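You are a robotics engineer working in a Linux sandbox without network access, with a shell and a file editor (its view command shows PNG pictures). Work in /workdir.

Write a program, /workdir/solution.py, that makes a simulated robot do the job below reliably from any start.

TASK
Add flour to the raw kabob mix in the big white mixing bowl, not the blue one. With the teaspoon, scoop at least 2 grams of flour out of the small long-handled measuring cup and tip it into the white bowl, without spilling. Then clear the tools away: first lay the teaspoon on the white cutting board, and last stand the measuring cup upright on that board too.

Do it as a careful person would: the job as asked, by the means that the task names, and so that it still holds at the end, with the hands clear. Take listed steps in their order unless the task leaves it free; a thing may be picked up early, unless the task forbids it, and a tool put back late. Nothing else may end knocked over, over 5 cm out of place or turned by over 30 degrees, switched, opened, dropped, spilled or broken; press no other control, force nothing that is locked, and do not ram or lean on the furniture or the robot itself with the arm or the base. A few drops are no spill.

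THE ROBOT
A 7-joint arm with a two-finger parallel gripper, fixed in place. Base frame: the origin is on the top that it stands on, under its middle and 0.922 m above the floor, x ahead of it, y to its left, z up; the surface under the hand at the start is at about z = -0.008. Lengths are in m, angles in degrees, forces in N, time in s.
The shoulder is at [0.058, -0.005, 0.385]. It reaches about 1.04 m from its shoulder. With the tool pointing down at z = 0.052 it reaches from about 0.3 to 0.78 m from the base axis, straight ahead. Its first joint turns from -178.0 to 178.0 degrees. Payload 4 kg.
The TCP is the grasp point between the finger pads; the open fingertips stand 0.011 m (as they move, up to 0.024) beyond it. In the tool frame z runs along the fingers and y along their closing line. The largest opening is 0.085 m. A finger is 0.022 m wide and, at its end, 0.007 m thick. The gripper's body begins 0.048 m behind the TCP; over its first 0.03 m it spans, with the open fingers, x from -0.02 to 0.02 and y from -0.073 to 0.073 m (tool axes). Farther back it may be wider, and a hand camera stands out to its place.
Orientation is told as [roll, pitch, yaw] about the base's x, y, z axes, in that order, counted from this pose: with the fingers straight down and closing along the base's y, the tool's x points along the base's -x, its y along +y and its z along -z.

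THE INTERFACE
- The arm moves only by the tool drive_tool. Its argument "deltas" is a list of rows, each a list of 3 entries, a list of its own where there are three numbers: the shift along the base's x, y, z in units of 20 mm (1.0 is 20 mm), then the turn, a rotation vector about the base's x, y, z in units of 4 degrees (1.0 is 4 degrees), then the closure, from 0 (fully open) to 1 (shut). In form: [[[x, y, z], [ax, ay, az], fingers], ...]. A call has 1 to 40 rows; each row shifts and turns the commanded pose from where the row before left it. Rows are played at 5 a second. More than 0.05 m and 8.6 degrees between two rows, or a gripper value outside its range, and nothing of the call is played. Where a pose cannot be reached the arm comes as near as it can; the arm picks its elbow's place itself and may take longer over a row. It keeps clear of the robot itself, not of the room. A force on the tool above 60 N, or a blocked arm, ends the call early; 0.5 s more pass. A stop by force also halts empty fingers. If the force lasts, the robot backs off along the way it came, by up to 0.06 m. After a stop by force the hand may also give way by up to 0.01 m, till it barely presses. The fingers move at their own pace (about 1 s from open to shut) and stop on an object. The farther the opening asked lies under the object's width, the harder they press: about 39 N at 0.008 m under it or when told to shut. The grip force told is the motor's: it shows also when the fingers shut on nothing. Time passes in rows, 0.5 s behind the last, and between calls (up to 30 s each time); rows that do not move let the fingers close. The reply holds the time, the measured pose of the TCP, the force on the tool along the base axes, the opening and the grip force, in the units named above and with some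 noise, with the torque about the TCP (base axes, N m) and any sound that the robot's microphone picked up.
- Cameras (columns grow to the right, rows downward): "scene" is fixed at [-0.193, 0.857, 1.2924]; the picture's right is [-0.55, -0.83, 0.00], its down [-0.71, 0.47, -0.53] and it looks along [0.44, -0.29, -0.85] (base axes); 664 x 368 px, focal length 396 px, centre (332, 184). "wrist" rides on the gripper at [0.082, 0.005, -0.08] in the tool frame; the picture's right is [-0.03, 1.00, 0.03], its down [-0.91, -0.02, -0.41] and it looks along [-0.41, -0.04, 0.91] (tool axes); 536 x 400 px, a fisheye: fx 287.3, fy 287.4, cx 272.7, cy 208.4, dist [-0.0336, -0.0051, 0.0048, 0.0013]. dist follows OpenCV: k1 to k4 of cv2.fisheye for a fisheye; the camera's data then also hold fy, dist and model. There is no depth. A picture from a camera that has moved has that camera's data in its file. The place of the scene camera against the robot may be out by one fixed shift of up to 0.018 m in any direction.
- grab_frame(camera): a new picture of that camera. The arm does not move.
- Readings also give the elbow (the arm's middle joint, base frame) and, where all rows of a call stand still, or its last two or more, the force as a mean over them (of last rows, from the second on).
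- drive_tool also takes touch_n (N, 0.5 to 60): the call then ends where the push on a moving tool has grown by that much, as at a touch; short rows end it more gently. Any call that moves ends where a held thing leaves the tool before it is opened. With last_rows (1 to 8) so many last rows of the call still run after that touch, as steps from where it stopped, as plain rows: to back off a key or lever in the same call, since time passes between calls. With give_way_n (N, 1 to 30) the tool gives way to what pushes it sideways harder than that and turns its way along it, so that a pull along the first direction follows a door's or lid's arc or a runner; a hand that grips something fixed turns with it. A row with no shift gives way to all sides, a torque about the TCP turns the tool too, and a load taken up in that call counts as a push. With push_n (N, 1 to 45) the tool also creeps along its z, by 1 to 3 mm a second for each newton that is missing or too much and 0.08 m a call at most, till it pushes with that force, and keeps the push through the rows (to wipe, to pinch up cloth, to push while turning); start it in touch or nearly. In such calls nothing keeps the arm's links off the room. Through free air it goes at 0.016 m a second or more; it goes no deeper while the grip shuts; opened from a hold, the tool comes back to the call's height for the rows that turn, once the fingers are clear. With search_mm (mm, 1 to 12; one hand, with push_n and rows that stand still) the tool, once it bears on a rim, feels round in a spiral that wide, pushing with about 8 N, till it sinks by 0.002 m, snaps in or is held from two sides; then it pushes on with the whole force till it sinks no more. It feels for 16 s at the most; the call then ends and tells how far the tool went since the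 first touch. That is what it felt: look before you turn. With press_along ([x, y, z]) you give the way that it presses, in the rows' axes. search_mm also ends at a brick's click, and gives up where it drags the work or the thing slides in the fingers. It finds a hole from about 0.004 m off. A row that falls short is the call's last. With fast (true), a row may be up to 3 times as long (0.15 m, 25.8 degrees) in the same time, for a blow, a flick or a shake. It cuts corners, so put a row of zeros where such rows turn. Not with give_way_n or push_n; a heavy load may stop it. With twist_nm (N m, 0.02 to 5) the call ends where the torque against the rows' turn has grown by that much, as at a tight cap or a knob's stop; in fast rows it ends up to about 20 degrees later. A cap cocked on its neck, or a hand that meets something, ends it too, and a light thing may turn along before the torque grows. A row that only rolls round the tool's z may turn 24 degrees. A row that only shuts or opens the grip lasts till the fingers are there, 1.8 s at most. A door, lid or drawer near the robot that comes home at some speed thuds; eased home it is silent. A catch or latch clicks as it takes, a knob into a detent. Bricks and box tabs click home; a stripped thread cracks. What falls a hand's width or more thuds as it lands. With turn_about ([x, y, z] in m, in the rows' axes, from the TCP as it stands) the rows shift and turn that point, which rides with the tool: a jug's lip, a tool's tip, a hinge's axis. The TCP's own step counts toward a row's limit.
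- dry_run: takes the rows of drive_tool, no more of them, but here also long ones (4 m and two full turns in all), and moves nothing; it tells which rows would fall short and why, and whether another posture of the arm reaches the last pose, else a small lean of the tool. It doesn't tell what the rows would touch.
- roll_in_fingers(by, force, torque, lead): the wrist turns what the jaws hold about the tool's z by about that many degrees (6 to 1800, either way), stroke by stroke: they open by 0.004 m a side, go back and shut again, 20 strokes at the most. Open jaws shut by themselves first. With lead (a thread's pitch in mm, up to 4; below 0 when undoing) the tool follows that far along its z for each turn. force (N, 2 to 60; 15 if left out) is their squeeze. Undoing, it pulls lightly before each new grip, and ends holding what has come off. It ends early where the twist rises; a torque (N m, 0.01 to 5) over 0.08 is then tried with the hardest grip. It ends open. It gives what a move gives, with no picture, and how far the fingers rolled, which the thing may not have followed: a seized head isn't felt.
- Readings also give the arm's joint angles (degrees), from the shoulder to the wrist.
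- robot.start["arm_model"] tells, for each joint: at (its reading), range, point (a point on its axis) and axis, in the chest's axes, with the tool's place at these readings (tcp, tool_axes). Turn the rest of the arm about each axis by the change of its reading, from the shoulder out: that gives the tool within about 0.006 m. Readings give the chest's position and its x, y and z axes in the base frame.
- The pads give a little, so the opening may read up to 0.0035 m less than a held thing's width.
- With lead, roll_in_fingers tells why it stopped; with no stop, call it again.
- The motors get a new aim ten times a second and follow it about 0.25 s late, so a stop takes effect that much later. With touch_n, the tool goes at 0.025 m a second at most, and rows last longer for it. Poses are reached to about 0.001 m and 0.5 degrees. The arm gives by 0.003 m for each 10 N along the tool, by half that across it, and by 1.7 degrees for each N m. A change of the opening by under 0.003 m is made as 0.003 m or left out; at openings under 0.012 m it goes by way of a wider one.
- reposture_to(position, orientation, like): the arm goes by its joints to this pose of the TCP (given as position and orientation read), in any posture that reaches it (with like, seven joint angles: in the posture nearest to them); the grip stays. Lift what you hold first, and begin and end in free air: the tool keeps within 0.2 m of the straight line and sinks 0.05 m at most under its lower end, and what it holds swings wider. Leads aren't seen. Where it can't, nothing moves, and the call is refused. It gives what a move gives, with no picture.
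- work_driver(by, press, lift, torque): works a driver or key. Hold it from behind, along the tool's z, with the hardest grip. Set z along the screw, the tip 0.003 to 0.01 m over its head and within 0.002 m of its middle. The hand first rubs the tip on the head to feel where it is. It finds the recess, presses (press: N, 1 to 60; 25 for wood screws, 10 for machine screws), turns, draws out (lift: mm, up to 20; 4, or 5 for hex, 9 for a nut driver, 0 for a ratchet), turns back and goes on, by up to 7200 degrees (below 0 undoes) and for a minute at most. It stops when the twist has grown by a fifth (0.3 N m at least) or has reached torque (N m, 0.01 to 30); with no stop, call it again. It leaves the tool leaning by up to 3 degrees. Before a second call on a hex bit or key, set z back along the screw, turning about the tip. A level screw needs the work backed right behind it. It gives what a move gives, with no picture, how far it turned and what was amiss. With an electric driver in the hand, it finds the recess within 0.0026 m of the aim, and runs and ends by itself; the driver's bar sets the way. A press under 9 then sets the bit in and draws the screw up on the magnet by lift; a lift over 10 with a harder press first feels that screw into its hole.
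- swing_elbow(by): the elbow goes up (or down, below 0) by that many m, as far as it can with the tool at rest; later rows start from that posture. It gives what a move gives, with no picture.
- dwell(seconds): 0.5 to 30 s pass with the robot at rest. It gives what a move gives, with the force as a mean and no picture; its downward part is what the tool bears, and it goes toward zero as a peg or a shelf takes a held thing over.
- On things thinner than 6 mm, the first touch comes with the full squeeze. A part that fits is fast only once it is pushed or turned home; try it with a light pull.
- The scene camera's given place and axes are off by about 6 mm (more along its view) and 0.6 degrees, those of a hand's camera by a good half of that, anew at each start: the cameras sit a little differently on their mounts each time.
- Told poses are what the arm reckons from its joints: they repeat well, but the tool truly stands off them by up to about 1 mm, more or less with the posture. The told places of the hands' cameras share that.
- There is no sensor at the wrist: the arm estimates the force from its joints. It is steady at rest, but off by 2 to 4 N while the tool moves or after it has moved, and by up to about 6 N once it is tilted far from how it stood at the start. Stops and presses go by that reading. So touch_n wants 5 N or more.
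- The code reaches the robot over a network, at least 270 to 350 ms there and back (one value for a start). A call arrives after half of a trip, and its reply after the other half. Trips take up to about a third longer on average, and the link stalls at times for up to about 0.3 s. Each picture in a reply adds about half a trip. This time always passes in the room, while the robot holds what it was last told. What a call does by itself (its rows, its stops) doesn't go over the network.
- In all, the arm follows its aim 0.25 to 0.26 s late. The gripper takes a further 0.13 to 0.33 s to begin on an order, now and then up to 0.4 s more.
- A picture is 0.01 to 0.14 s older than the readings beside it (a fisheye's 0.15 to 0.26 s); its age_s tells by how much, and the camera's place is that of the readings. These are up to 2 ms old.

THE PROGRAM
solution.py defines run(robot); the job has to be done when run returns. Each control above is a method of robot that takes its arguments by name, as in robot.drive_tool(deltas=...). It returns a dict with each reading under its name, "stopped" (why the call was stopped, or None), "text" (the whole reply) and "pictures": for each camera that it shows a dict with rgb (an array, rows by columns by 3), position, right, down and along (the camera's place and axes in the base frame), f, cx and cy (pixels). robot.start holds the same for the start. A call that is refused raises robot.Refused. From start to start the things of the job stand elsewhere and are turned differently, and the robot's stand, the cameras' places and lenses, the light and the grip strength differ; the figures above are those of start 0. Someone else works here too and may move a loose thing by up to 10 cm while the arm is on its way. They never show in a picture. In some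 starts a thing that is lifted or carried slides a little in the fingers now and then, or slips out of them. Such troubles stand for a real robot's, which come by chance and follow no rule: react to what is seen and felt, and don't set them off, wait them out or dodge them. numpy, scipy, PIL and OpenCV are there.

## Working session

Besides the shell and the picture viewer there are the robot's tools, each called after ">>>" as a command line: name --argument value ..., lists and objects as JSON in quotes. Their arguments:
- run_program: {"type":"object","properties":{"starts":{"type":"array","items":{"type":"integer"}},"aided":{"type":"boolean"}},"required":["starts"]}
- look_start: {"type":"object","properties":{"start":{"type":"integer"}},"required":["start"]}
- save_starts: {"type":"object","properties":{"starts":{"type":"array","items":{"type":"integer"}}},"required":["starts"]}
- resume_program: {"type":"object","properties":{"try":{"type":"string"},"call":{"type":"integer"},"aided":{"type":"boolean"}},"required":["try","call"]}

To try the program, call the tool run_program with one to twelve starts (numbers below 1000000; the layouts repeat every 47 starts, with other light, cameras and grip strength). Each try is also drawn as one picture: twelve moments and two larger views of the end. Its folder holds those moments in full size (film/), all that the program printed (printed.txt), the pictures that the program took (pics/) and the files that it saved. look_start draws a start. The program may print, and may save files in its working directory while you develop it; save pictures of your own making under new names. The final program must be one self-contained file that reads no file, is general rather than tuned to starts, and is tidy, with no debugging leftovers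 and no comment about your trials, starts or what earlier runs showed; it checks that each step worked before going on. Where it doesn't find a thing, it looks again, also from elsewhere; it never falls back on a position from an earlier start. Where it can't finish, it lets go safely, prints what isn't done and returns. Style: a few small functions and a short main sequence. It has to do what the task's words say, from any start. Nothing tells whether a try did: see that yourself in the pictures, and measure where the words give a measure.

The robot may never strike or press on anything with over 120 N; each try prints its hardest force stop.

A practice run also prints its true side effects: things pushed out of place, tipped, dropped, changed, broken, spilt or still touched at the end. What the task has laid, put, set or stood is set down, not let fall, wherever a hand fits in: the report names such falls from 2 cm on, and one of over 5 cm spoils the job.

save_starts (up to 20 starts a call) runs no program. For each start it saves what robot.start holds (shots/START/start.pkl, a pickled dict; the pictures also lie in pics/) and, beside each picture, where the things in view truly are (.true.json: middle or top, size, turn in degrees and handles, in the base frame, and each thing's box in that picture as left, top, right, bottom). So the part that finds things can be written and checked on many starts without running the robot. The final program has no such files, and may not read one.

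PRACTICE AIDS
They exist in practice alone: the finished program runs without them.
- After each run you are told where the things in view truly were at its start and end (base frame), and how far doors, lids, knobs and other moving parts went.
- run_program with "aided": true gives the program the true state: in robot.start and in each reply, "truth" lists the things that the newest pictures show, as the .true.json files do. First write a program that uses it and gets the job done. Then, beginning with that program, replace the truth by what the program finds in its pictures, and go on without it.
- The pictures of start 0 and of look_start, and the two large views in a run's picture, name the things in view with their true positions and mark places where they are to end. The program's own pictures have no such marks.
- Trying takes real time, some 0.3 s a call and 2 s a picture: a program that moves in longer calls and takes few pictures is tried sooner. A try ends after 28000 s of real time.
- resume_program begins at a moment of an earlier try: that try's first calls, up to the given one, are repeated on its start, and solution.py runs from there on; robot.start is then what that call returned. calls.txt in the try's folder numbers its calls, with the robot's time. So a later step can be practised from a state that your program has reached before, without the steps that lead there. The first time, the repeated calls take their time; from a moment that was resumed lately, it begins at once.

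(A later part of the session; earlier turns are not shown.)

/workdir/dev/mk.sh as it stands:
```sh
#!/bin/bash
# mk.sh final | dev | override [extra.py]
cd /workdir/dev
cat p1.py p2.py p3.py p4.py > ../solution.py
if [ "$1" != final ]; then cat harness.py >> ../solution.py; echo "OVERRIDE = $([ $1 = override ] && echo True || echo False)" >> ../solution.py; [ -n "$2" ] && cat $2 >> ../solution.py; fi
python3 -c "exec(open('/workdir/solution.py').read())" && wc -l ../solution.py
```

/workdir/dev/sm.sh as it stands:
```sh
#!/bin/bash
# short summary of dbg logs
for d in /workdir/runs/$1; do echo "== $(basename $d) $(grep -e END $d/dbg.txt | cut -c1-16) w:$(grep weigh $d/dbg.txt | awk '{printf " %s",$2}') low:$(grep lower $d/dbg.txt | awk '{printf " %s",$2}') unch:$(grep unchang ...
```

```bash
cd /workdir; sed -n 290,540p dev/p4.py; cat dev/harness.py
```

```text
        side, lean = choices((-90, 90), range(20, 56, 5))
        corners = frame([0.025, 0.025, -0.05], 0, [0.06, 0, 0], 0, -lean)
        ways = self.spoon.at @ frame(0.005, heading=side) @ corners @ frame(0.011, 0, 0.0235)
        above, behind, nearer = ways[self.arm.best(ways, 0.0005 * lean + self.arm.distance(ways[:, 2:]))]
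        self.arm.grip(0.024)
        self.arm.travel(above)
        over_counter = frame(z=self.arm.lower(behind) + 0.002)
        self.spoon.lost = True
        self.arm.creep(over_counter @ behind, over_counter @ nearer)
        self.arm.drive(over_counter @ behind, above, shift=0.012)
        self.arm.grip(OPEN)
        self.seek(self.spoon)

    def take_spoon(self):
        """Takes the spoon from behind with a leaning hand or, where the arm cannot do that, in any way."""
        lean, roll, heading = choices(range(4, 41, 4), (0, -4, 4, -10, 10), (0, 180))
        grips = frame(z=-0.007 * self.spoon.leans) @ spoon_grips(lean, roll, heading)
        for _ in range(3):
            room = self.arm.room(APPROACH @ self.spoon.at @ grips).min(1)
            if room.max() < 0.003 and self.arm.distance(self.spoon.at) > 0.76:
                self.draw_spoon_in()
        awkward = (lean < 24) | (abs(roll) > 4) | (heading > 0)
        cost = 0.2 * awkward + 0.001 * abs(lean - np.where(awkward, 16, 32)) + 0.003 * abs(roll)
        cost += sum(0.25 * (abs(grips - blocked).max((2, 3)) < 0.15) for blocked in self.blocked_grips)
        hands = self.spoon.at @ grips
        grip = grips[self.arm.best(APPROACH @ hands, cost + self.arm.crowding(hands)), 0]
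        self.reach_for(self.spoon, grip)
        self.level_spoon(grip, grips)
        self.straddle_spoon(grip)
        if self.level_spoon(grip, grips):
            self.straddle_spoon(grip)
        self.lift(self.spoon)
        if self.spoon.leans:
            self.empty_spoon()

    def empty_spoon(self):
        """Tips back into the cup what a spoon that leaned on it has brought along."""
        turn, = choices(range(-60, 61, 15))
        heading = bearing(self.spoon.at[:, 0]) + np.linspace(0, 1, 12) * turn
        ways = frame(*self.cup.at[:3, 3] + 0.06 * UP, heading, np.linspace(self.spoon.pitch, 78, 12)) @ self.tip()
        self.arm.drive(*ways[self.arm.best(ways, abs(turn) * 0.0002)], shift=0.01, turn=4)

    def spoon_is_well_held(self):
        """Whether the fingers hold the handle from behind, at the right place and by its edges."""
        off = abs(self.hold @ inv(spoon_grips(32)) - np.eye(4))
        return (off[:3, 3] < [0.012, 0.005, 0.005]).all() and off.max() < 0.25 and self.arm.gap > ON_EDGE

    def turn_spoon(self):
        """Lays the held spoon on a clear part of the counter, so that it lies face up and can be taken from behind."""
        if self.arm.gap < ON_EDGE:
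            side = np.sign(self.spoon.roll - np.degrees(self.hold[2, 1] * self.hold[1, 1]))
            self.hold, self.spoon.roll = frame(roll=-30 * side) @ self.hold, 0
        places, cost = self.free_places(self.spoon)
        ways = np.concatenate([APPROACH @ places @ self.hold, APPROACH @ places @ spoon_grips(32)], 1)
        self.put_down(places[self.arm.best(ways, cost + self.arm.crowding(ways[:, 1::2]).max(1)), 0])

    def plan_cup(self, grips, places, cost, on_board):
        """The grip and the place that cost little, keep the hand upright and leave room round the fingers."""
        place, grip = np.indices((len(places), len(grips))).reshape(2, -1)
        hands = places[place] @ grips[grip]
        cost = 0.05 * norm(hands[:, 0, :2, 2], axis=1) + cost[place]
        if on_board:
            fingers = apply(hands[:, 0], [[0, 0.042, -0.01], [0, -0.042, -0.01]])
            cost -= 2 * np.minimum(self.board.depth(self.board.open, fingers).min(1), 0.018)
        best = self.arm.best(hands if self.held else np.concatenate([self.cup.at @ grips[grip], hands], 1), cost)
        return grips[grip[best], 0], places[place[best], 0]

    def move_cup(self, places, cost, on_board=False):
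        """Takes the cup round its body and stands it in the best of the places."""
        if not self.held:
            side, heading, lean = choices((0, 180), (0, -22, 22, -45, 45), range(-24, 25, 6))
            grip, _ = self.plan_cup(frame(0, 0, 0.028, side + heading, lean), places, cost, on_board)
            hand = self.reach_for(self.cup, grip)
            self.arm.creep(frame(z=0.04) @ hand, hand)
            self.insist(self.cup)
            self.lift(self.cup)
        _, place = self.plan_cup(self.hold[None, None], places, cost, on_board)
        self.put_down(place, on_board)

    # Spooning

    def tip(self):
        """The hand's frame in the axes of the spoon's tip."""
        return frame(-0.07 * self.spoon.size, 0, -0.011) @ self.hold

    def scoop(self):
        """Draws the spoon through the flour and lifts it out level. Returns False if it is held too badly for that."""
        arm = self.arm
        turn, roll, swing = choices(range(-140, 141, 10), (0, 8, 16, 24), (0, 25))
        x, z, pitch = (np.interp(np.linspace(0, 8, 33), range(9), column) for column in SCOOP.T)
        steep, side = np.clip(pitch / 35, 0, 1), np.sign(turn)
        tips = (frame(heading=arm.outward(self.cup.at) + turn - side * swing * (1 - steep))
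                @ frame(x * self.cup.size / 1000, 0, z / 1000, 0, pitch)
                @ frame(z=-0.003, roll=-side * roll * steep) @ frame(z=0.003))
        dug_out = sum(np.maximum(50 - abs(turn - furrow), 0) for furrow in self.furrows)
        cost = roll * 0.0015 + swing * 0.0002 + dug_out * 0.0004
        best = arm.best(frame(*self.cup.at[:3, 3]) @ tips[:, ::4] @ self.tip(), cost, per_strain=0.001)
        arm.travel(frame(*self.cup.at[:3, 3]) @ tips[best, 0] @ self.tip())
        if not (self.check_hold(self.snap(load_hidden=False)) and self.spoon_is_well_held()):
            return False
        self.insist(self.cup)
        self.furrows.append(turn[best])
        hands = frame(*self.cup.at[:3, 3]) @ tips[best] @ self.tip()
        arm.creep(*hands[:5])
        arm.drive(*hands[5:], shift=0.005, turn=2.5)
        return True

    def way_to_pour(self):
        """Hand frames that carry the level spoon over the bowl, and those that then tip it."""
        arm, out = self.arm, self.arm.outward(self.bowl.at)
        turn, roll, swing, short = choices(range(-140, 141, 20), range(-60, 61, 30), range(-80, 81, 40),
                                           (0, 0.03, -0.03))
        share = np.linspace(0, 1, 9)
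        height = np.interp(share, [0, 0.25, 0.6, 1], [0.165, 0.15, 0.105, 0.095])
        tips = frame(-short, 0, height, turn + swing * share, share * (83 - roll ** 2 / 225) - 5, roll * share)
        pour = frame(*self.bowl.at[:3, 3], out) @ tips @ self.tip()
        raised = frame(z=pour[0, 0, 2, 3] - arm.aim[2, 3]) @ arm.aim
        carry = arm.between(raised, pour[:, 0], 6)[:, 1:]
        twist = arm.polar(pour[:, :1])[3] - arm.polar(raised)[3]
        cost = abs(roll) * 0.0002 + (abs(swing) + abs(twist)) * 0.0001 + abs(short) * 0.3
        pour = pour[arm.best(np.concatenate([carry, pour], 1), cost, per_strain=0.001)]
        return [raised, pour[0]], pour

    def pour(self):
        """Carries the flour to the bowl, tips it in and counts what has left the spoon there."""
        carry, pour = self.way_to_pour()
        self.arm.drive(*carry, shift=0.014, turn=4)
        view, aimed_at = self.snap(load_hidden=False), self.bowl.at
        self.check_hold(view)
        if not self.check(self.bowl, view):
            self.arm.drive(self.arm.aloft(self.arm.aim), shift=0.014)
            self.spot(self.bowl, [view, self.snap()])
            raise Trouble("the white bowl is not where it was")
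        if norm(self.bowl.at[:3, 3] - aimed_at[:3, 3]) < 0.012:
            full = self.heap_colours(view)
            self.arm.drive(*pour[1:], shift=0.012, turn=5)
            self.arm.drive(*[frame(z=0.015) @ pour[-1], pour[-1]] * 3, *pour[::-1])
            self.check_gap()
            self.grams += weigh(full, self.heap_colours(self.snap()))
            self.spoon_is_full = False

    def heap_colours(self, view):
        return view.colours(grid(self.spoon.at @ frame(z=0.016), (0.015, 0.08), (-0.018, 0.018), 0.0005))[0]

    # The steps

    def make_room(self):
        """Stands the cup elsewhere if it is too near the arm, or too far from it, to scoop from."""
        if self.held or not 0.35 < self.arm.distance(self.cup.at) < 0.8:
            places, cost = self.free_places(self.cup)
            distance = self.arm.distance(places[:, 0])
            handy = (0.375 < distance) & (distance < 0.7)
            self.move_cup(places[handy], cost[handy])

    def add_flour(self):
        for _ in range(16):
            if not self.held:
                self.take_spoon()
            elif self.spoon_is_full:
                self.pour()
            elif self.grams >= (AMPLE_GRAMS if self.spoon_is_well_held() else ENOUGH_GRAMS):
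                break
            elif self.spoon_is_well_held() and self.scoop():
                self.spoon_is_full = True
            else:
                self.turn_spoon()
        if self.grams < LEAST_GRAMS or self.spoon_is_full:
            raise Trouble("the spoon brings up too little")

    def lay_spoon(self):
        """Lays the spoon on bare board, toward the far end, which leaves the near end to the cup."""
        if not self.held:
            self.take_spoon()
        x, y, heading = choices(np.arange(-0.18, 0.14, 0.01), np.arange(-0.14, 0, 0.01), range(0, 360, 10))
        places = self.board.top @ frame(x, y, 0, heading)
        with_fingers = np.r_[np.concatenate(SPOON)[::4], [[-0.015, 0.02, 0], [-0.015, -0.02, 0]]]
        clear = self.board.depth(self.board.bare, apply(places[:, 0], with_fingers)).min(1)
        cost = 0.1 * x[:, 0] - 3 * np.minimum(clear, 0.022)
        places, cost = places[clear > 0], cost[clear > 0]
        self.put_down(places[self.arm.best(APPROACH @ places @ self.hold, cost), 0], on_board=True)
        self.board = None

    def stand_cup(self):
        x, y, heading = choices(np.arange(-0.14, 0.14, 0.02), np.arange(-0.14, -0.06, 0.006), range(0, 360, 15))
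        places = self.board.top @ frame(x, y, 0, heading)
        foot_and_handle = apply(places[:, 0], [[0, 0, 0], [0.06, 0, 0], [0.095, 0, 0]])
        clear = (self.board.depth(self.board.bare, foot_and_handle) - [0.03, 0.005, 0]).min(1)
        self.move_cup(places[clear > 0], -3 * np.minimum(clear[clear > 0], 0.018), on_board=True)

    def get_ready(self, things):
        """Frees the hand unless it holds something, and looks for those of the things whose place is not known."""
        if self.held:
            self.arm.grip(0)
            self.held.at, self.held.lost = self.arm.hand @ inv(self.hold), self.arm.is_empty
        if not self.held or self.held.lost:
            self.let_go()
        for thing in things:
            if thing.lost:
                self.seek(thing)
        if not self.board:
            self.see_board()

    def attempt(self, step, *things):
        """Does a step that needs the things, anew after each trouble. Returns whether it worked in the end."""
        for _ in range(14):
            try:
                if things:
                    self.get_ready(things)
                step()
                return True
            except (Trouble, self.robot.Refused) as trouble:
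                print("Trouble:", trouble)
        self.withdraw()
        return False

    def withdraw(self):
        """Puts back what is still held, or else sets it down right below, and lifts the hand clear."""
        with suppress(Trouble):
            if self.held:
                self.put_down(self.taken_from)
        with suppress(Trouble):
            if self.held and self.arm.drive(frame(z=-self.arm.height) @ self.arm.aim, shift=0.005, touch_n=7):
                self.let_go()
            if self.arm.counter is not None:
                self.arm.rise()


def run(robot):
    job = Job(robot)
    if not job.attempt(job.survey):
        print("Not done: the whole job")
        return
    job.attempt(job.make_room, job.bowl, job.cup, job.spoon)
    if not job.attempt(job.add_flour, job.bowl, job.cup, job.spoon):
        print("Not done: adding the flour")
    if not job.attempt(job.lay_spoon, job.spoon):
        print("Not done: laying the teaspoon on the board")
    if not job.attempt(job.stand_cup, job.cup):
        print("Not done: standing the cup on the board")
    job.withdraw()


# ---- development harness
import builtins, pickle, time, traceback, sys
np.set_printoptions(precision=3, suppress=True, linewidth=200)
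_f = open('dbg.txt', 'w'); _log = []; _T = {}; _J = []; _last = []
_N = {'teaspoon': 'teaspoon', 'measuring cup': 'measuring cup of flour', 'white bowl': 'mixing bowl'}
def print(*a): builtins.print(*a, file=_f, flush=True)
def _true(thing):
    t = _T.get(_N[thing.name])
    if t is None: return None, 1
    s = t['size'][0] / (.252 if 'bowl' in thing.name else .14)
    return frame(*t['centre'][:2], t['centre'][2] - t['size'][2] / 2, t['yaw']) @ frame(-.0345 * s * ('cup' in thing.name)), s
def _err(thing):
    F, s = _true(thing)
    if thing.at is None: return None
    if F is None: return (inv(_J[0].arm.counter) @ thing.at)[:2, 3], round(float(thing.size), 3)
    e = inv(F) @ thing.at
    return (e[:3, 3] * 1000).round(1).tolist(), round(float(bearing(e[:, 0])), 1), round(float(thing.size - s), 3)
def _wrap(owner, name, after):
    f = getattr(owner, name) if owner else globals()[name]
    def g(*a, **k):
        r = f(*a, **k); q = after(r, *a, **k)
        return r if q is None else q
    setattr(owner, name, g) if owner else globals().__setitem__(name, g)
def _stack(): return [s.name for s in traceback.extract_stack() if hasattr(Job, s.name) and s.name != 'snap']
def _snap(v, j, **k):
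    _J[:] = [j]; st = _stack()
    _log.append(dict(tag='/'.join(st[-3:]), stack=st, pic=v.picture, hand=j.arm.hand, gap=j.arm.gap, truth=dict(_T), mount=j.mount, counter=j.arm.counter, clear=np.packbits(v.clear > 0),
                     held=j.held and j.held.name, hold=j.hold, est={t.name: (t.at, t.size) for t in (j.spoon, j.cup, j.bowl)}))
    print('#%d' % (len(_log) - 1), _log[-1]['tag'], j.arm.reading['time_s'], np.round(j.arm.reading['joint angles']).astype(int), j.arm.gap)
def _seen(what):
    def after(r, j, thing, *a, **k):
        print('   ', what, thing.name, bool(r), np.round(sorted(_last)[::-1][:3], 2), _err(thing), round(float(thing.roll))); _last.clear()
        F, s = _true(thing)
        if OVERRIDE and F is not None and (not r or norm((inv(F) @ thing.at)[:2, 3]) > 0.008):
            far = thing.at is None or norm((inv(F) @ thing.at)[:2, 3]) > 0.012
            if what == 'check' and far:
                if r: print('    !!! FALSE YES')
                return False
            print('    !!! OVERRIDE'); thing.at, thing.size, thing.lost = F, s, False
            return True
    return after
def _hold(r, j, v):
    t = _T.get('teaspoon'); off = j.hold @ inv(spoon_grips(32))
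    print('    hold', np.round(_last, 2), (off[:3, 3] * 1000).round(1), Rotation.from_matrix(off[:3, :3]).as_euler('ZYX', degrees=True).round(1),
          t and ((apply(inv(j.spoon.at), [t['centre']])[0] - [0, 0, .007]) * 1000).round(1), t and round(t['tilt'] - np.degrees(np.arccos(j.spoon.at[2, 2])), 1)); _last.clear()
_wrap(Job, 'snap', _snap); _wrap(Job, 'spot', _seen('spot')); _wrap(Job, 'check', _seen('check')); _wrap(Job, 'check_hold', _hold)
_wrap(None, 'fit', lambda r, *a, **k: _last.append(float(r[0])))
_wrap(None, 'calibrate', lambda r, *a: print('    calib', (r[0][:3, 3] * 1000).round(1), round(r[1], 4), _T and _T['cutting board']['foot_top_z'][0]))
_wrap(None, 'weigh', lambda r, *a: print('    weigh', round(float(r), 2)))
_wrap(Board, 'is_unchanged', lambda r, b, v: print('    unchanged', round((plain(v, b.points)[1] & b.bare).sum() / max(1, (plain(v, b.points)[0] & b.bare).sum()), 2), b.bare.sum()))
_wrap(Arm, 'lower', lambda r, *a: print('    lower', round(r * 1000, 1)))
_wrap(Arm, 'best', lambda r, a, ways, *b, **k: None if _stack()[-1] == 'look_at' else print('    best', _stack()[-1], 'room', int(a.room(ways[r]).min() * 1000), a.posture(ways[r])[4:, [0, -1]].T.round().tolist()))
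_wrap(Job, 'survey', lambda r, j: print('    board', _T and ((apply(inv(j.arm.counter), [_T['cutting board']['centre']])[0] * 1000).round(), round(float(bearing(j.arm.counter[:, 0])) - _T['cutting board']['yaw'], 1))))
class _Robot:
    def __init__(s, r): s.r = r; s.start = r.start; s.Refused = r.Refused; s.note(r.start)
    def note(s, r): _T.update({t['name']: t for t in r.get('truth') or [] if t['name'] in (*_N.values(), 'cutting board')})
    def __getattr__(s, n):
        def g(**k):
            try: r = getattr(s.r, n)(**k)
            except s.Refused as e: print('    REFUSED', n, e); raise
            s.note(r)
            if r.get('stopped') and 'as was asked' not in r['stopped']: print('    STOPPED', n, r['stopped'], r.get('joint angles'))
            for l in r['text'].split('\n'):
                if 'reach' in l or 'sound' in l or 'hear' in l: print('    TEXT', n, l[:200], r.get('joint angles'))
            return r
        return g
_run = run
def run(robot):
    try: _run(_Robot(robot))
    except Exception: print(traceback.format_exc()); builtins.print('EXCEPTION')
    finally:
        pickle.dump(_log, open('log.pkl', 'wb')); print('END', _J and _J[0].arm.reading['time_s'], _J and _J[0].grams)
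```

```bash
cd /workdir/dev; ./mk.sh dev
```

```text
1129 ../solution.py
```

>>> run_program --starts '[253,254,255,256,257,258,259,260,261,262]'

```text
start 253: the program ran to its end; ended at 424 s after 154 calls; force stops 0; side effects: none; picture: runs/036_start253/film.png
truly, at the start (base frame, m): teaspoon middle [0.546, 0.567, 0.006], turned 25.0 degrees; measuring cup of flour middle [0.515, 0.385, 0.021], turned 128.0 degrees; mixing bowl middle [0.826, 0.391, 0.055], turned 50.0 degrees; cutting board middle [0.336, 0.842, 0.005], turned -43.0 degrees; pastry brush middle [0.489, 0.058, 0.005], turned 100.0 degrees; pillar candle middle [0.791, -0.019, 0.359], turned -59.0 degrees; potted orchid middle [0.895, 0.059, 0.496], turned -7.0 degrees; bowl of cilantro chutney middle [0.522, -0.138, 0.028], turned -43.0 degrees
truly, at the end (base frame, m): teaspoon middle [0.201, 0.815, 0.018], turned 118.0 degrees; measuring cup of flour middle [0.313, 0.716, 0.032], turned -45.0 degrees; mixing bowl middle [0.826, 0.391, 0.055], turned 50.0 degrees; cutting board middle [0.336, 0.842, 0.005], turned -43.0 degrees; piece of green pepper middle [0.34, 0.788, 0.019], turned -45.0 degrees; piece of green pepper middle [0.381, 0.752, 0.022], turned -104.0 degrees; short zucchini piece middle [0.297, 0.832, 0.023], turned -170.0 degrees; piece of green pepper middle [0.345, 0.827, 0.024], turned -79.0 degrees; piece of green pepper middle [0.417, 0.772, 0.022], turned -107.0 degrees; piece of green pepper middle [0.337, 0.861, 0.029], turned -90.0 degrees; piece of green pepper middle [0.391, 0.809, 0.019], turned -68.0 degrees; piece of green pepper middle [0.367, 0.834, 0.019], turned -18.0 degrees; bamboo skewer middle [0.42, 0.684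, 0.013], turned 49.0 degrees; bamboo skewer middle [0.423, 0.677, 0.013], turned 48.0 degrees; bamboo skewer middle [0.426, 0.67, 0.013], turned 47.0 degrees; piece of green pepper middle [0.286, 0.875, 0.019], turned -50.0 degrees

start 254: the program ran to its end; ended at 338 s after 122 calls; force stops 0; side effects: none; picture: runs/036_start254/film.png
truly, at the start (base frame, m): teaspoon middle [0.548, 0.542, 0.006], turned -93.0 degrees; measuring cup of flour middle [0.594, 0.43, 0.021], turned -142.0 degrees; mixing bowl middle [0.772, 0.228, 0.056], turned 26.0 degrees; cutting board middle [0.291, 0.751, 0.004], turned -42.0 degrees; bamboo skewer middle [0.397, 0.571, 0.012], turned 46.0 degrees; bamboo skewer middle [0.393, 0.578, 0.012], turned 47.0 degrees; bamboo skewer middle [0.384, 0.578, 0.012], turned 48.0 degrees; bamboo skewer middle [0.381, 0.585, 0.012], turned 49.0 degrees; bamboo skewer middle [0.378, 0.592, 0.012], turned 50.0 degrees; tomato wedge middle [0.394, 0.668, 0.023], turned 118.0 degrees; piece of green pepper middle [0.337, 0.661, 0.02], turned -103.0 degrees; piece of red onion middle [0.481, 0.675, 0.018], turned 58.0 degrees
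truly, at the end (base frame, m): teaspoon middle [0.134, 0.743, 0.017], turned 129.0 degrees; measuring cup of flour middle [0.255, 0.633, 0.032], turned -42.0 degrees; mixing bowl middle [0.772, 0.228, 0.056], turned 26.0 degrees; cutting board middle [0.291, 0.751, 0.004], turned -42.0 degrees; short zucchini piece middle [0.252, 0.74, 0.022], turned -170.0 degrees; piece of green pepper middle [0.295, 0.696, 0.018], turned -44.0 degrees; piece of green pepper middle [0.301, 0.735, 0.023], turned -78.0 degrees; piece of green pepper middle [0.337, 0.661, 0.02], turned -103.0 degrees; piece of green pepper middle [0.292, 0.771, 0.029], turned -89.0 degrees; piece of green pepper middle [0.322, 0.743, 0.018], turned -17.0 degrees; piece of green pepper middle [0.241, 0.784, 0.017], turned -49.0 degrees; piece of green pepper middle [0.346, 0.719, 0.018], turned -67.0 degrees; piece of green pepper middle [0.308, 0.781, 0.023], turned -125.0 degrees; piece of green pepper middle [0.373, 0.681, 0.021], turned -105.0 degrees; piece of green pepper middle [0.287, 0.8, 0.02], turned -114.0 degrees; tomato wedge middle [0.394, 0.668, 0.023], turned 118.0 degrees

start 255: the program ran to its end; ended at 315 s after 115 calls; force stops 0; side effects: none; picture: runs/036_start255/film.png
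truly, at the start (base frame, m): teaspoon middle [0.487, 0.481, 0.004], turned 58.0 degrees; measuring cup of flour middle [0.572, 0.43, 0.019], turned -151.0 degrees; mixing bowl middle [0.778, 0.302, 0.054], turned -42.0 degrees; cutting board middle [0.296, 0.773, 0.002], turned -43.0 degrees; bamboo skewer middle [0.387, 0.598, 0.01], turned 47.0 degrees; bamboo skewer middle [0.384, 0.605, 0.01], turned 48.0 degrees; bamboo skewer middle [0.381, 0.612, 0.01], turned 49.0 degrees; bamboo skewer middle [0.399, 0.59, 0.01], turned 45.0 degrees; bamboo skewer middle [0.396, 0.597, 0.01], turned 46.0 degrees; piece of green pepper middle [0.341, 0.681, 0.019], turned -105.0 degrees; piece of green pepper middle [0.299, 0.718, 0.017], turned -45.0 degrees; piece of green pepper middle [0.377, 0.701, 0.02], turned -108.0 degrees; tomato wedge middle [0.398, 0.687, 0.022], turned 117.0 degrees; short zucchini piece middle [0.257, 0.763, 0.021], turned -171.0 degrees; piece of green pepper middle [0.304, 0.757, 0.021], turned -79.0 degrees; piece of green pepper middle [0.351, 0.739, 0.016], turned -68.0 degrees
truly, at the end (base frame, m): teaspoon middle [0.135, 0.768, 0.015], turned 125.0 degrees; measuring cup of flour middle [0.26, 0.662, 0.03], turned -30.0 degrees; mixing bowl middle [0.778, 0.302, 0.054], turned -42.0 degrees; cutting board middle [0.296, 0.773, 0.002], turned -43.0 degrees; short zucchini piece middle [0.257, 0.763, 0.021], turned -171.0 degrees; piece of green pepper middle [0.299, 0.718, 0.017], turned -45.0 degrees; piece of green pepper middle [0.305, 0.757, 0.021], turned -79.0 degrees; piece of green pepper middle [0.341, 0.681, 0.019], turned -105.0 degrees; piece of green pepper middle [0.296, 0.792, 0.027], turned -91.0 degrees; piece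 of green pepper middle [0.327, 0.764, 0.016], turned -19.0 degrees; piece of green pepper middle [0.246, 0.807, 0.016], turned -50.0 degrees; piece of green pepper middle [0.351, 0.739, 0.016], turned -68.0 degrees; piece of green pepper middle [0.313, 0.802, 0.022], turned -128.0 degrees; piece of green pepper middle [0.377, 0.701, 0.02], turned -108.0 degrees; piece of green pepper middle [0.292, 0.822, 0.019], turned -115.0 degrees; tomato wedge middle [0.398, 0.687, 0.022], turned 117.0 degrees

start 256: the program ran to its end; ended at 361 s after 139 calls; force stops 0; side effects: none; picture: runs/036_start256/film.png
truly, at the start (base frame, m): teaspoon middle [0.544, 0.528, 0.001], turned -105.0 degrees; measuring cup of flour middle [0.638, 0.441, 0.017], turned 48.0 degrees; mixing bowl middle [0.819, 0.267, 0.052], turned 119.0 degrees; cutting board middle [0.308, 0.752, 0.0], turned -44.0 degrees; bamboo skewer middle [0.387, 0.581, 0.008], turned 46.0 degrees; bamboo skewer middle [0.384, 0.588, 0.008], turned 47.0 degrees; bamboo skewer middle [0.381, 0.595, 0.008], turned 48.0 degrees; bamboo skewer middle [0.398, 0.574, 0.008], turned 44.0 degrees; bamboo skewer middle [0.396, 0.581, 0.008], turned 45.0 degrees; piece of green pepper middle [0.347, 0.662, 0.017], turned -105.0 degrees; piece of green pepper middle [0.308, 0.697, 0.014], turned -46.0 degrees
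truly, at the end (base frame, m): teaspoon middle [0.155, 0.732, 0.013], turned 119.0 degrees; measuring cup of flour middle [0.27, 0.627, 0.028], turned -42.0 degrees; mixing bowl middle [0.819, 0.267, 0.052], turned 119.0 degrees; cutting board middle [0.308, 0.752, 0.0], turned -44.0 degrees; piece of green pepper middle [0.308, 0.697, 0.014], turned -46.0 degrees; short zucchini piece middle [0.269, 0.74, 0.018], turned -172.0 degrees; piece of green pepper middle [0.347, 0.662, 0.017], turned -105.0 degrees; piece of green pepper middle [0.315, 0.736, 0.019], turned -76.0 degrees; piece of green pepper middle [0.309, 0.771, 0.026], turned -87.0 degrees; piece of green pepper middle [0.337, 0.745, 0.015], turned -19.0 degrees; piece of green pepper middle [0.36, 0.72, 0.015], turned -69.0 degrees; piece of green pepper middle [0.383, 0.684, 0.018], turned -108.0 degrees; piece of green pepper middle [0.26, 0.785, 0.014], turned -51.0 degrees; piece of green pepper middle [0.326, 0.783, 0.02], turned -131.0 degrees; bamboo skewer middle [0.381, 0.595, 0.008], turned 48.0 degrees; bamboo skewer middle [0.384, 0.588, 0.008], turned 47.0 degrees

start 257: the program ran to its end; ended at 451 s after 179 calls; force stops 0; side effects: none; picture: runs/036_start257/film.png
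truly, at the start (base frame, m): teaspoon middle [0.495, 0.469, 0.006], turned -155.0 degrees; measuring cup of flour middle [0.613, 0.407, 0.021], turned 176.0 degrees; mixing bowl middle [0.801, 0.2, 0.055], turned 100.0 degrees; cutting board middle [0.317, 0.731, 0.004], turned -47.0 degrees; pastry brush middle [0.388, -0.093, 0.005], turned 125.0 degrees; bamboo skewer middle [0.399, 0.554, 0.012], turned 41.0 degrees; bamboo skewer middle [0.396, 0.56, 0.012], turned 42.0 degrees; bamboo skewer middle [0.388, 0.561, 0.012], turned 43.0 degrees
truly, at the end (base frame, m): teaspoon middle [0.175, 0.725, 0.017], turned 122.0 degrees; measuring cup of flour middle [0.28, 0.61, 0.032], turned -66.0 degrees; mixing bowl middle [0.801, 0.2, 0.055], turned 100.0 degrees; cutting board middle [0.317, 0.731, 0.004], turned -47.0 degrees; piece of green pepper middle [0.315, 0.679, 0.018], turned -49.0 degrees; short zucchini piece middle [0.278, 0.722, 0.022], turned -173.0 degrees; piece of green pepper middle [0.352, 0.642, 0.021], turned -108.0 degrees; piece of green pepper middle [0.322, 0.716, 0.024], turned -82.0 degrees; piece of green pepper middle [0.317, 0.75, 0.032], turned -93.0 degrees; piece of green pepper middle [0.344, 0.723, 0.019], turned -22.0 degrees; piece of green pepper middle [0.366, 0.697, 0.018], turned -72.0 degrees; piece of green pepper middle [0.387, 0.66, 0.022], turned -111.0 degrees; piece of green pepper middle [0.334, 0.76, 0.028], turned -133.0 degrees; piece of green pepper middle [0.271, 0.765, 0.018], turned -54.0 degrees; piece of green pepper middle [0.317, 0.778, 0.021], turned -120.0 degrees; tomato wedge middle [0.406, 0.646, 0.023], turned 113.0 degrees

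start 258: the program ran to its end; ended at 249 s after 95 calls; force stops 0; side effects: none; picture: runs/036_start258/film.png
truly, at the start (base frame, m): teaspoon middle [0.489, 0.511, 0.002], turned 36.0 degrees; measuring cup of flour middle [0.501, 0.369, 0.017], turned -120.0 degrees; mixing bowl middle [0.664, 0.228, 0.052], turned 148.0 degrees; cutting board middle [0.262, 0.793, 0.0], turned -42.0 degrees; bamboo skewer middle [0.354, 0.626, 0.007], turned 48.0 degrees; bamboo skewer middle [0.351, 0.633, 0.007], turned 49.0 degrees; bamboo skewer middle [0.366, 0.619, 0.007], turned 46.0 degrees; bamboo skewer middle [0.348, 0.639, 0.007], turned 50.0 degrees; bamboo skewer middle [0.363, 0.626, 0.007], turned 47.0 degrees; piece of green pepper middle [0.308, 0.706, 0.016], turned -103.0 degrees; piece of green pepper middle [0.267, 0.74, 0.014], turned -44.0 degrees; piece of green pepper middle [0.342, 0.726, 0.017], turned -106.0 degrees; tomato wedge middle [0.362, 0.713, 0.019], turned 118.0 degrees; short zucchini piece middle [0.225, 0.783, 0.019], turned -169.0 degrees; piece of green pepper middle [0.274, 0.778, 0.02], turned -74.0 degrees; piece of green pepper middle [0.315, 0.761, 0.014], turned -68.0 degrees
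truly, at the end (base frame, m): teaspoon middle [0.115, 0.78, 0.013], turned 126.0 degrees; measuring cup of flour middle [0.237, 0.657, 0.028], turned -59.0 degrees; mixing bowl middle [0.664, 0.228, 0.052], turned 148.0 degrees; cutting board middle [0.262, 0.793, 0.0], turned -42.0 degrees; piece of green pepper middle [0.267, 0.74, 0.014], turned -44.0 degrees; piece of green pepper middle [0.308, 0.706, 0.016], turned -103.0 degrees; short zucchini piece middle [0.225, 0.783, 0.019], turned -169.0 degrees; piece of green pepper middle [0.274, 0.778, 0.02], turned -74.0 degrees; piece of green pepper middle [0.264, 0.814, 0.027], turned -89.0 degrees; piece of green pepper middle [0.315, 0.761, 0.014], turned -68.0 degrees; piece of green pepper middle [0.342, 0.726, 0.017], turned -106.0 degrees; piece of green pepper middle [0.291, 0.787, 0.014], turned -17.0 degrees; bamboo skewer middle [0.348, 0.639, 0.007], turned 50.0 degrees; piece of green pepper middle [0.277, 0.822, 0.02], turned -128.0 degrees; bamboo skewer middle [0.351, 0.633, 0.007], turned 49.0 degrees; tomato wedge middle [0.362, 0.713, 0.019], turned 118.0 degrees

start 259: the program ran to its end; ended at 370 s after 142 calls; force stops 0; side effects: none; picture: runs/036_start259/film.png
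truly, at the start (base frame, m): teaspoon middle [0.5, 0.524, 0.0], turned 180.0 degrees; measuring cup of flour middle [0.651, 0.397, 0.014], turned 60.0 degrees; mixing bowl middle [0.576, 0.095, 0.049], turned 69.0 degrees; cutting board middle [0.3, 0.783, -0.002], turned -44.0 degrees; raw kabob mix middle [0.576, 0.095, 0.018]; pastry brush middle [0.403, -0.017, -0.002], turned 125.0 degrees; pillar candle middle [0.709, -0.107, 0.354], turned -30.0 degrees; bamboo skewer middle [0.39, 0.611, 0.006], turned 44.0 degrees; potted orchid middle [0.833, -0.003, 0.487], turned -67.0 degrees; bamboo skewer middle [0.388, 0.618, 0.006], turned 45.0 degrees
truly, at the end (base frame, m): teaspoon middle [0.16, 0.772, 0.011], turned 125.0 degrees; measuring cup of flour middle [0.295, 0.655, 0.025], turned 107.0 degrees; mixing bowl middle [0.576, 0.095, 0.049], turned 69.0 degrees; cutting board middle [0.3, 0.783, -0.002], turned -44.0 degrees; piece of green pepper middle [0.339, 0.697, 0.014], turned -106.0 degrees; bamboo skewer middle [0.374, 0.631, 0.006], turned 48.0 degrees; bamboo skewer middle [0.376, 0.625, 0.006], turned 47.0 degrees; bamboo skewer middle [0.379, 0.618, 0.006], turned 46.0 degrees; bamboo skewer middle [0.388, 0.618, 0.006], turned 45.0 degrees; bamboo skewer middle [0.39, 0.611, 0.006], turned 44.0 degrees; piece of green pepper middle [0.301, 0.731, 0.012], turned -46.0 degrees; piece of green pepper middle [0.373, 0.716, 0.015], turned -109.0 degrees; tomato wedge middle [0.392, 0.703, 0.017], turned 116.0 degrees; piece of green pepper middle [0.351, 0.751, 0.012], turned -70.0 degrees; piece of green pepper middle [0.309, 0.767, 0.017], turned -77.0 degrees; short zucchini piece middle [0.263, 0.774, 0.016], turned -172.0 degrees

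start 260: the program ran to its end; ended at 338 s after 126 calls; force stops 0; side effects: none; picture: runs/036_start260/film.png
truly, at the start (base frame, m): teaspoon middle [0.467, 0.367, -0.003], turned 149.0 degrees; measuring cup of flour middle [0.666, 0.41, 0.012], turned 149.0 degrees; mixing bowl middle [0.824, 0.201, 0.046], turned -142.0 degrees; cutting board middle [0.304, 0.755, -0.004], turned -44.0 degrees
truly, at the end (base frame, m): teaspoon middle [0.152, 0.746, 0.008], turned 116.0 degrees; measuring cup of flour middle [0.22, 0.691, 0.023], turned 122.0 degrees; mixing bowl middle [0.824, 0.201, 0.046], turned -142.0 degrees; cutting board middle [0.304, 0.755, -0.004], turned -44.0 degrees; short zucchini piece middle [0.266, 0.745, 0.013], turned -171.0 degrees; piece of green pepper middle [0.306, 0.7, 0.009], turned -46.0 degrees; piece of green pepper middle [0.312, 0.739, 0.014], turned -79.0 degrees; piece of green pepper middle [0.346, 0.664, 0.011], turned -105.0 degrees; piece of green pepper middle [0.305, 0.774, 0.02], turned -90.0 degrees; piece of green pepper middle [0.335, 0.746, 0.01], turned -19.0 degrees; piece of green pepper middle [0.256, 0.788, 0.009], turned -50.0 degrees; piece of green pepper middle [0.358, 0.721, 0.01], turned -69.0 degrees; piece of green pepper middle [0.322, 0.784, 0.015], turned -129.0 degrees; piece of green pepper middle [0.382, 0.684, 0.012], turned -107.0 degrees; piece of green pepper middle [0.302, 0.803, 0.012], turned -116.0 degrees; tomato wedge middle [0.402, 0.67, 0.015], turned 116.0 degrees

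start 261: the program ran to its end; ended at 607 s after 224 calls; force stops 0; side effects: none; picture: runs/036_start261/film.png
truly, at the start (base frame, m): teaspoon middle [0.53, 0.548, 0.006], turned 111.0 degrees; measuring cup of flour middle [0.472, 0.363, 0.021], turned -160.0 degrees; mixing bowl middle [0.706, 0.273, 0.056], turned 67.0 degrees; cutting board middle [0.221, 0.77, 0.005], turned -39.0 degrees; short zucchini piece middle [0.184, 0.758, 0.023], turned -167.0 degrees; piece of green pepper middle [0.228, 0.716, 0.019], turned -42.0 degrees
truly, at the end (base frame, m): teaspoon middle [0.067, 0.749, 0.017], turned 128.0 degrees; measuring cup of flour middle [0.148, 0.702, 0.032], turned 121.0 degrees; mixing bowl middle [0.706, 0.273, 0.056], turned 67.0 degrees; cutting board middle [0.221, 0.77, 0.005], turned -39.0 degrees; short zucchini piece middle [0.184, 0.758, 0.023], turned -167.0 degrees; piece of green pepper middle [0.228, 0.716, 0.019], turned -42.0 degrees; piece of green pepper middle [0.231, 0.755, 0.023], turned -75.0 degrees; piece of green pepper middle [0.272, 0.683, 0.021], turned -101.0 degrees; piece of green pepper middle [0.222, 0.789, 0.029], turned -87.0 degrees; piece of green pepper middle [0.252, 0.763, 0.019], turned -15.0 degrees; piece of green pepper middle [0.17, 0.8, 0.018], turned -46.0 degrees; piece of green pepper middle [0.277, 0.74, 0.019], turned -64.0 degrees; piece of green pepper middle [0.236, 0.799, 0.024], turned -124.0 degrees; piece of green pepper middle [0.305, 0.704, 0.022], turned -104.0 degrees; piece of green pepper middle [0.215, 0.818, 0.021], turned -112.0 degrees; tomato wedge middle [0.327, 0.692, 0.023], turned 121.0 degrees

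start 262: the program ran to its end; ended at 517 s after 258 calls; force stops 0; side effects: none; picture: runs/036_start262/film.png
truly, at the start (base frame, m): teaspoon middle [0.294, 0.398, 0.002], turned 147.0 degrees; measuring cup of flour middle [0.13, 0.268, 0.017], turned 157.0 degrees; mixing bowl middle [0.357, 0.028, 0.051], turned 12.0 degrees; cutting board middle [0.252, 0.727, 0.001], turned -84.0 degrees; raw kabob mix middle [0.357, 0.028, 0.021]; framed landscape print middle [0.645, 0.064, 0.139], turned -152.0 degrees; small easel middle [0.663, 0.031, 0.13], turned -152.0 degrees; potted orchid middle [0.181, -0.222, 0.49], turned -67.0 degrees
truly, at the end (base frame, m): teaspoon middle [0.135, 0.822, 0.014], turned 87.0 degrees; measuring cup of flour middle [0.154, 0.66, 0.028], turned -85.0 degrees; mixing bowl middle [0.357, 0.028, 0.051], turned 12.0 degrees; cutting board middle [0.252, 0.727, 0.001], turned -84.0 degrees; piece of green pepper middle [0.219, 0.683, 0.015], turned -84.0 degrees; short zucchini piece middle [0.217, 0.744, 0.019], turned 149.0 degrees; piece of green pepper middle [0.248, 0.708, 0.019], turned -118.0 degrees; piece of green pepper middle [0.228, 0.629, 0.018], turned -145.0 degrees; piece of green pepper middle [0.264, 0.739, 0.027], turned -131.0 degrees; piece of green pepper middle [0.269, 0.7, 0.015], turned -59.0 degrees; piece of green pepper middle [0.271, 0.666, 0.015], turned -109.0 degrees; piece of green pepper middle [0.235, 0.784, 0.015], turned -92.0 degrees; piece of green pepper middle [0.281, 0.738, 0.021], turned -170.0 degrees; piece of green pepper middle [0.266, 0.621, 0.019], turned -148.0 degrees; piece of green pepper middle [0.28, 0.765, 0.018], turned -156.0 degrees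; tomato wedge middle [0.273, 0.598, 0.02], turned 76.0 degrees
```

```bash
cd /workdir/dev; ./sm.sh '036*'
```

```text
== 036_start253 END 423.6 4.4432 w: 2.51 0.71 1.22 low: 0.2 -0.8 0.3 -0.9 0.3 -0.0 7.4 unch: 0.98 0.94 z: -0.0007 {}
 1    #21 take_spoon/straddle_spoon/insist     check teaspoon False [0.05] (array([ 0.45, -0.06]), 0.971) -2
 1    #21 take_spoon/straddle_spoon/insist Trouble: the teaspoon is not where it was
== 036_start254 END 338.1 4.4855 w: 2.14 1.2 1.14 low: 0.1 0.1 0.3 -0.2 0.2 unch: 1.0 0.96 z: -0.0015 {}
== 036_start255 END 315.1 4.1666 w: 2.71 1.46 low: 0.3 2.6 0.2 0.6 0.6 unch: 0.99 0.97 z: -0.0032 {}
== 036_start256 END 361.1 4.0696 w: 1.37 2.7 low: 0.8 1.5 1.0 0.3 0.6 1.7 0.5 unch: 0.99 0.87 z: -0.0067 {}
 1    #9 take_spoon/straddle_spoon/insist     check teaspoon False [0.06] (array([ 0.325, -0.006]), 1.011) -6
 1    #9 take_spoon/straddle_spoon/insist Trouble: the teaspoon is not where it was
== 036_start257 END 450.4 2.9529 w: 1.45 1.5 low: 0.1 0.4 0.2 0.9 -1.2 0.1 -4.5 -0.4 -4.9 -0.5 -0.2 0.0 1.7 0.3 unch: 0.99 0.91 z: -0.0008 {}
 1    #15 take_spoon/straddle_spoon/insist     check teaspoon False [0.07] (array([ 0.477, -0.094]), 0.946) 9
 1    #15 take_spoon/straddle_spoon/insist Trouble: the teaspoon is not where it was
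== 036_start258 END 249.3 4.5617 w: 2.83 1.73 low: 0.5 -0.8 0.3 unch: 0.97 0.93 z: -0.0059 {}
== 036_start259 END 369.5 3.8878 w: 2.08 1.81 low: 0.8 0.7 0.5 0.1 -0.8 0.8 1.1 0.1 unch: 0.98 0.97 z: -0.0083 {}
 1    #9 take_spoon/straddle_spoon/insist     check teaspoon False [0.07] (array([ 0.332, -0.04 ]), 1.015) -2
 1    #9 take_spoon/straddle_spoon/insist Trouble: the teaspoon is not where it was
== 036_start260 END 337.8 4.2261 w: 2.2 2.02 low: 0.6 -1.0 0.3 -0.5 -0.3 unch: 0.99 0.98 z: -0.0104 {}
 1    #9 take_spoon/straddle_spoon/insist     check teaspoon False [0.05] (array([ 0.389, -0.164]), 0.984) 3
 1    #9 take_spoon/straddle_spoon/insist Trouble: the teaspoon is not where it was
== 036_start261 END 607.0 5.3215 w: 2.07 0.81 0.53 1.92 low: -0.7 0.6 0.6 1.3 0.4 -1.6 0.4 -0.3 0.6 -2.3 0.6 0.3 -0.0 unch: 1.0 0.91 z: -0.0007 {}
 1    #10 take_spoon/straddle_spoon/insist     STOPPED drive_tool stopped in row 5: the held thing left the tool; the commanded pose is now the m
 1    #32 take_spoon/straddle_spoon/insist     STOPPED drive_tool stopped in row 6: the held thing left the tool; the commanded pose is now the m
== 036_start262 END 516.4 4.1029 w: 2.65 1.46 low: -0.1 0.2 -0.1 0.6 0.2 0.2 unch: 0.99 0.91 z: -0.0047 {}
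```

```bash
cd /workdir/dev; ./mk.sh final; grep -n -e harness -e "open(" -e pickle -e truth -e "_log" ../solution.py; awk 'length>120' ../solution.py | wc -l; python3 -m pyflakes ../solution.py 2>&1 | head; cp ../solution.py final_v1.py
```

```text
1054 ../solution.py
0
python3.13: No module named pyflakes
```

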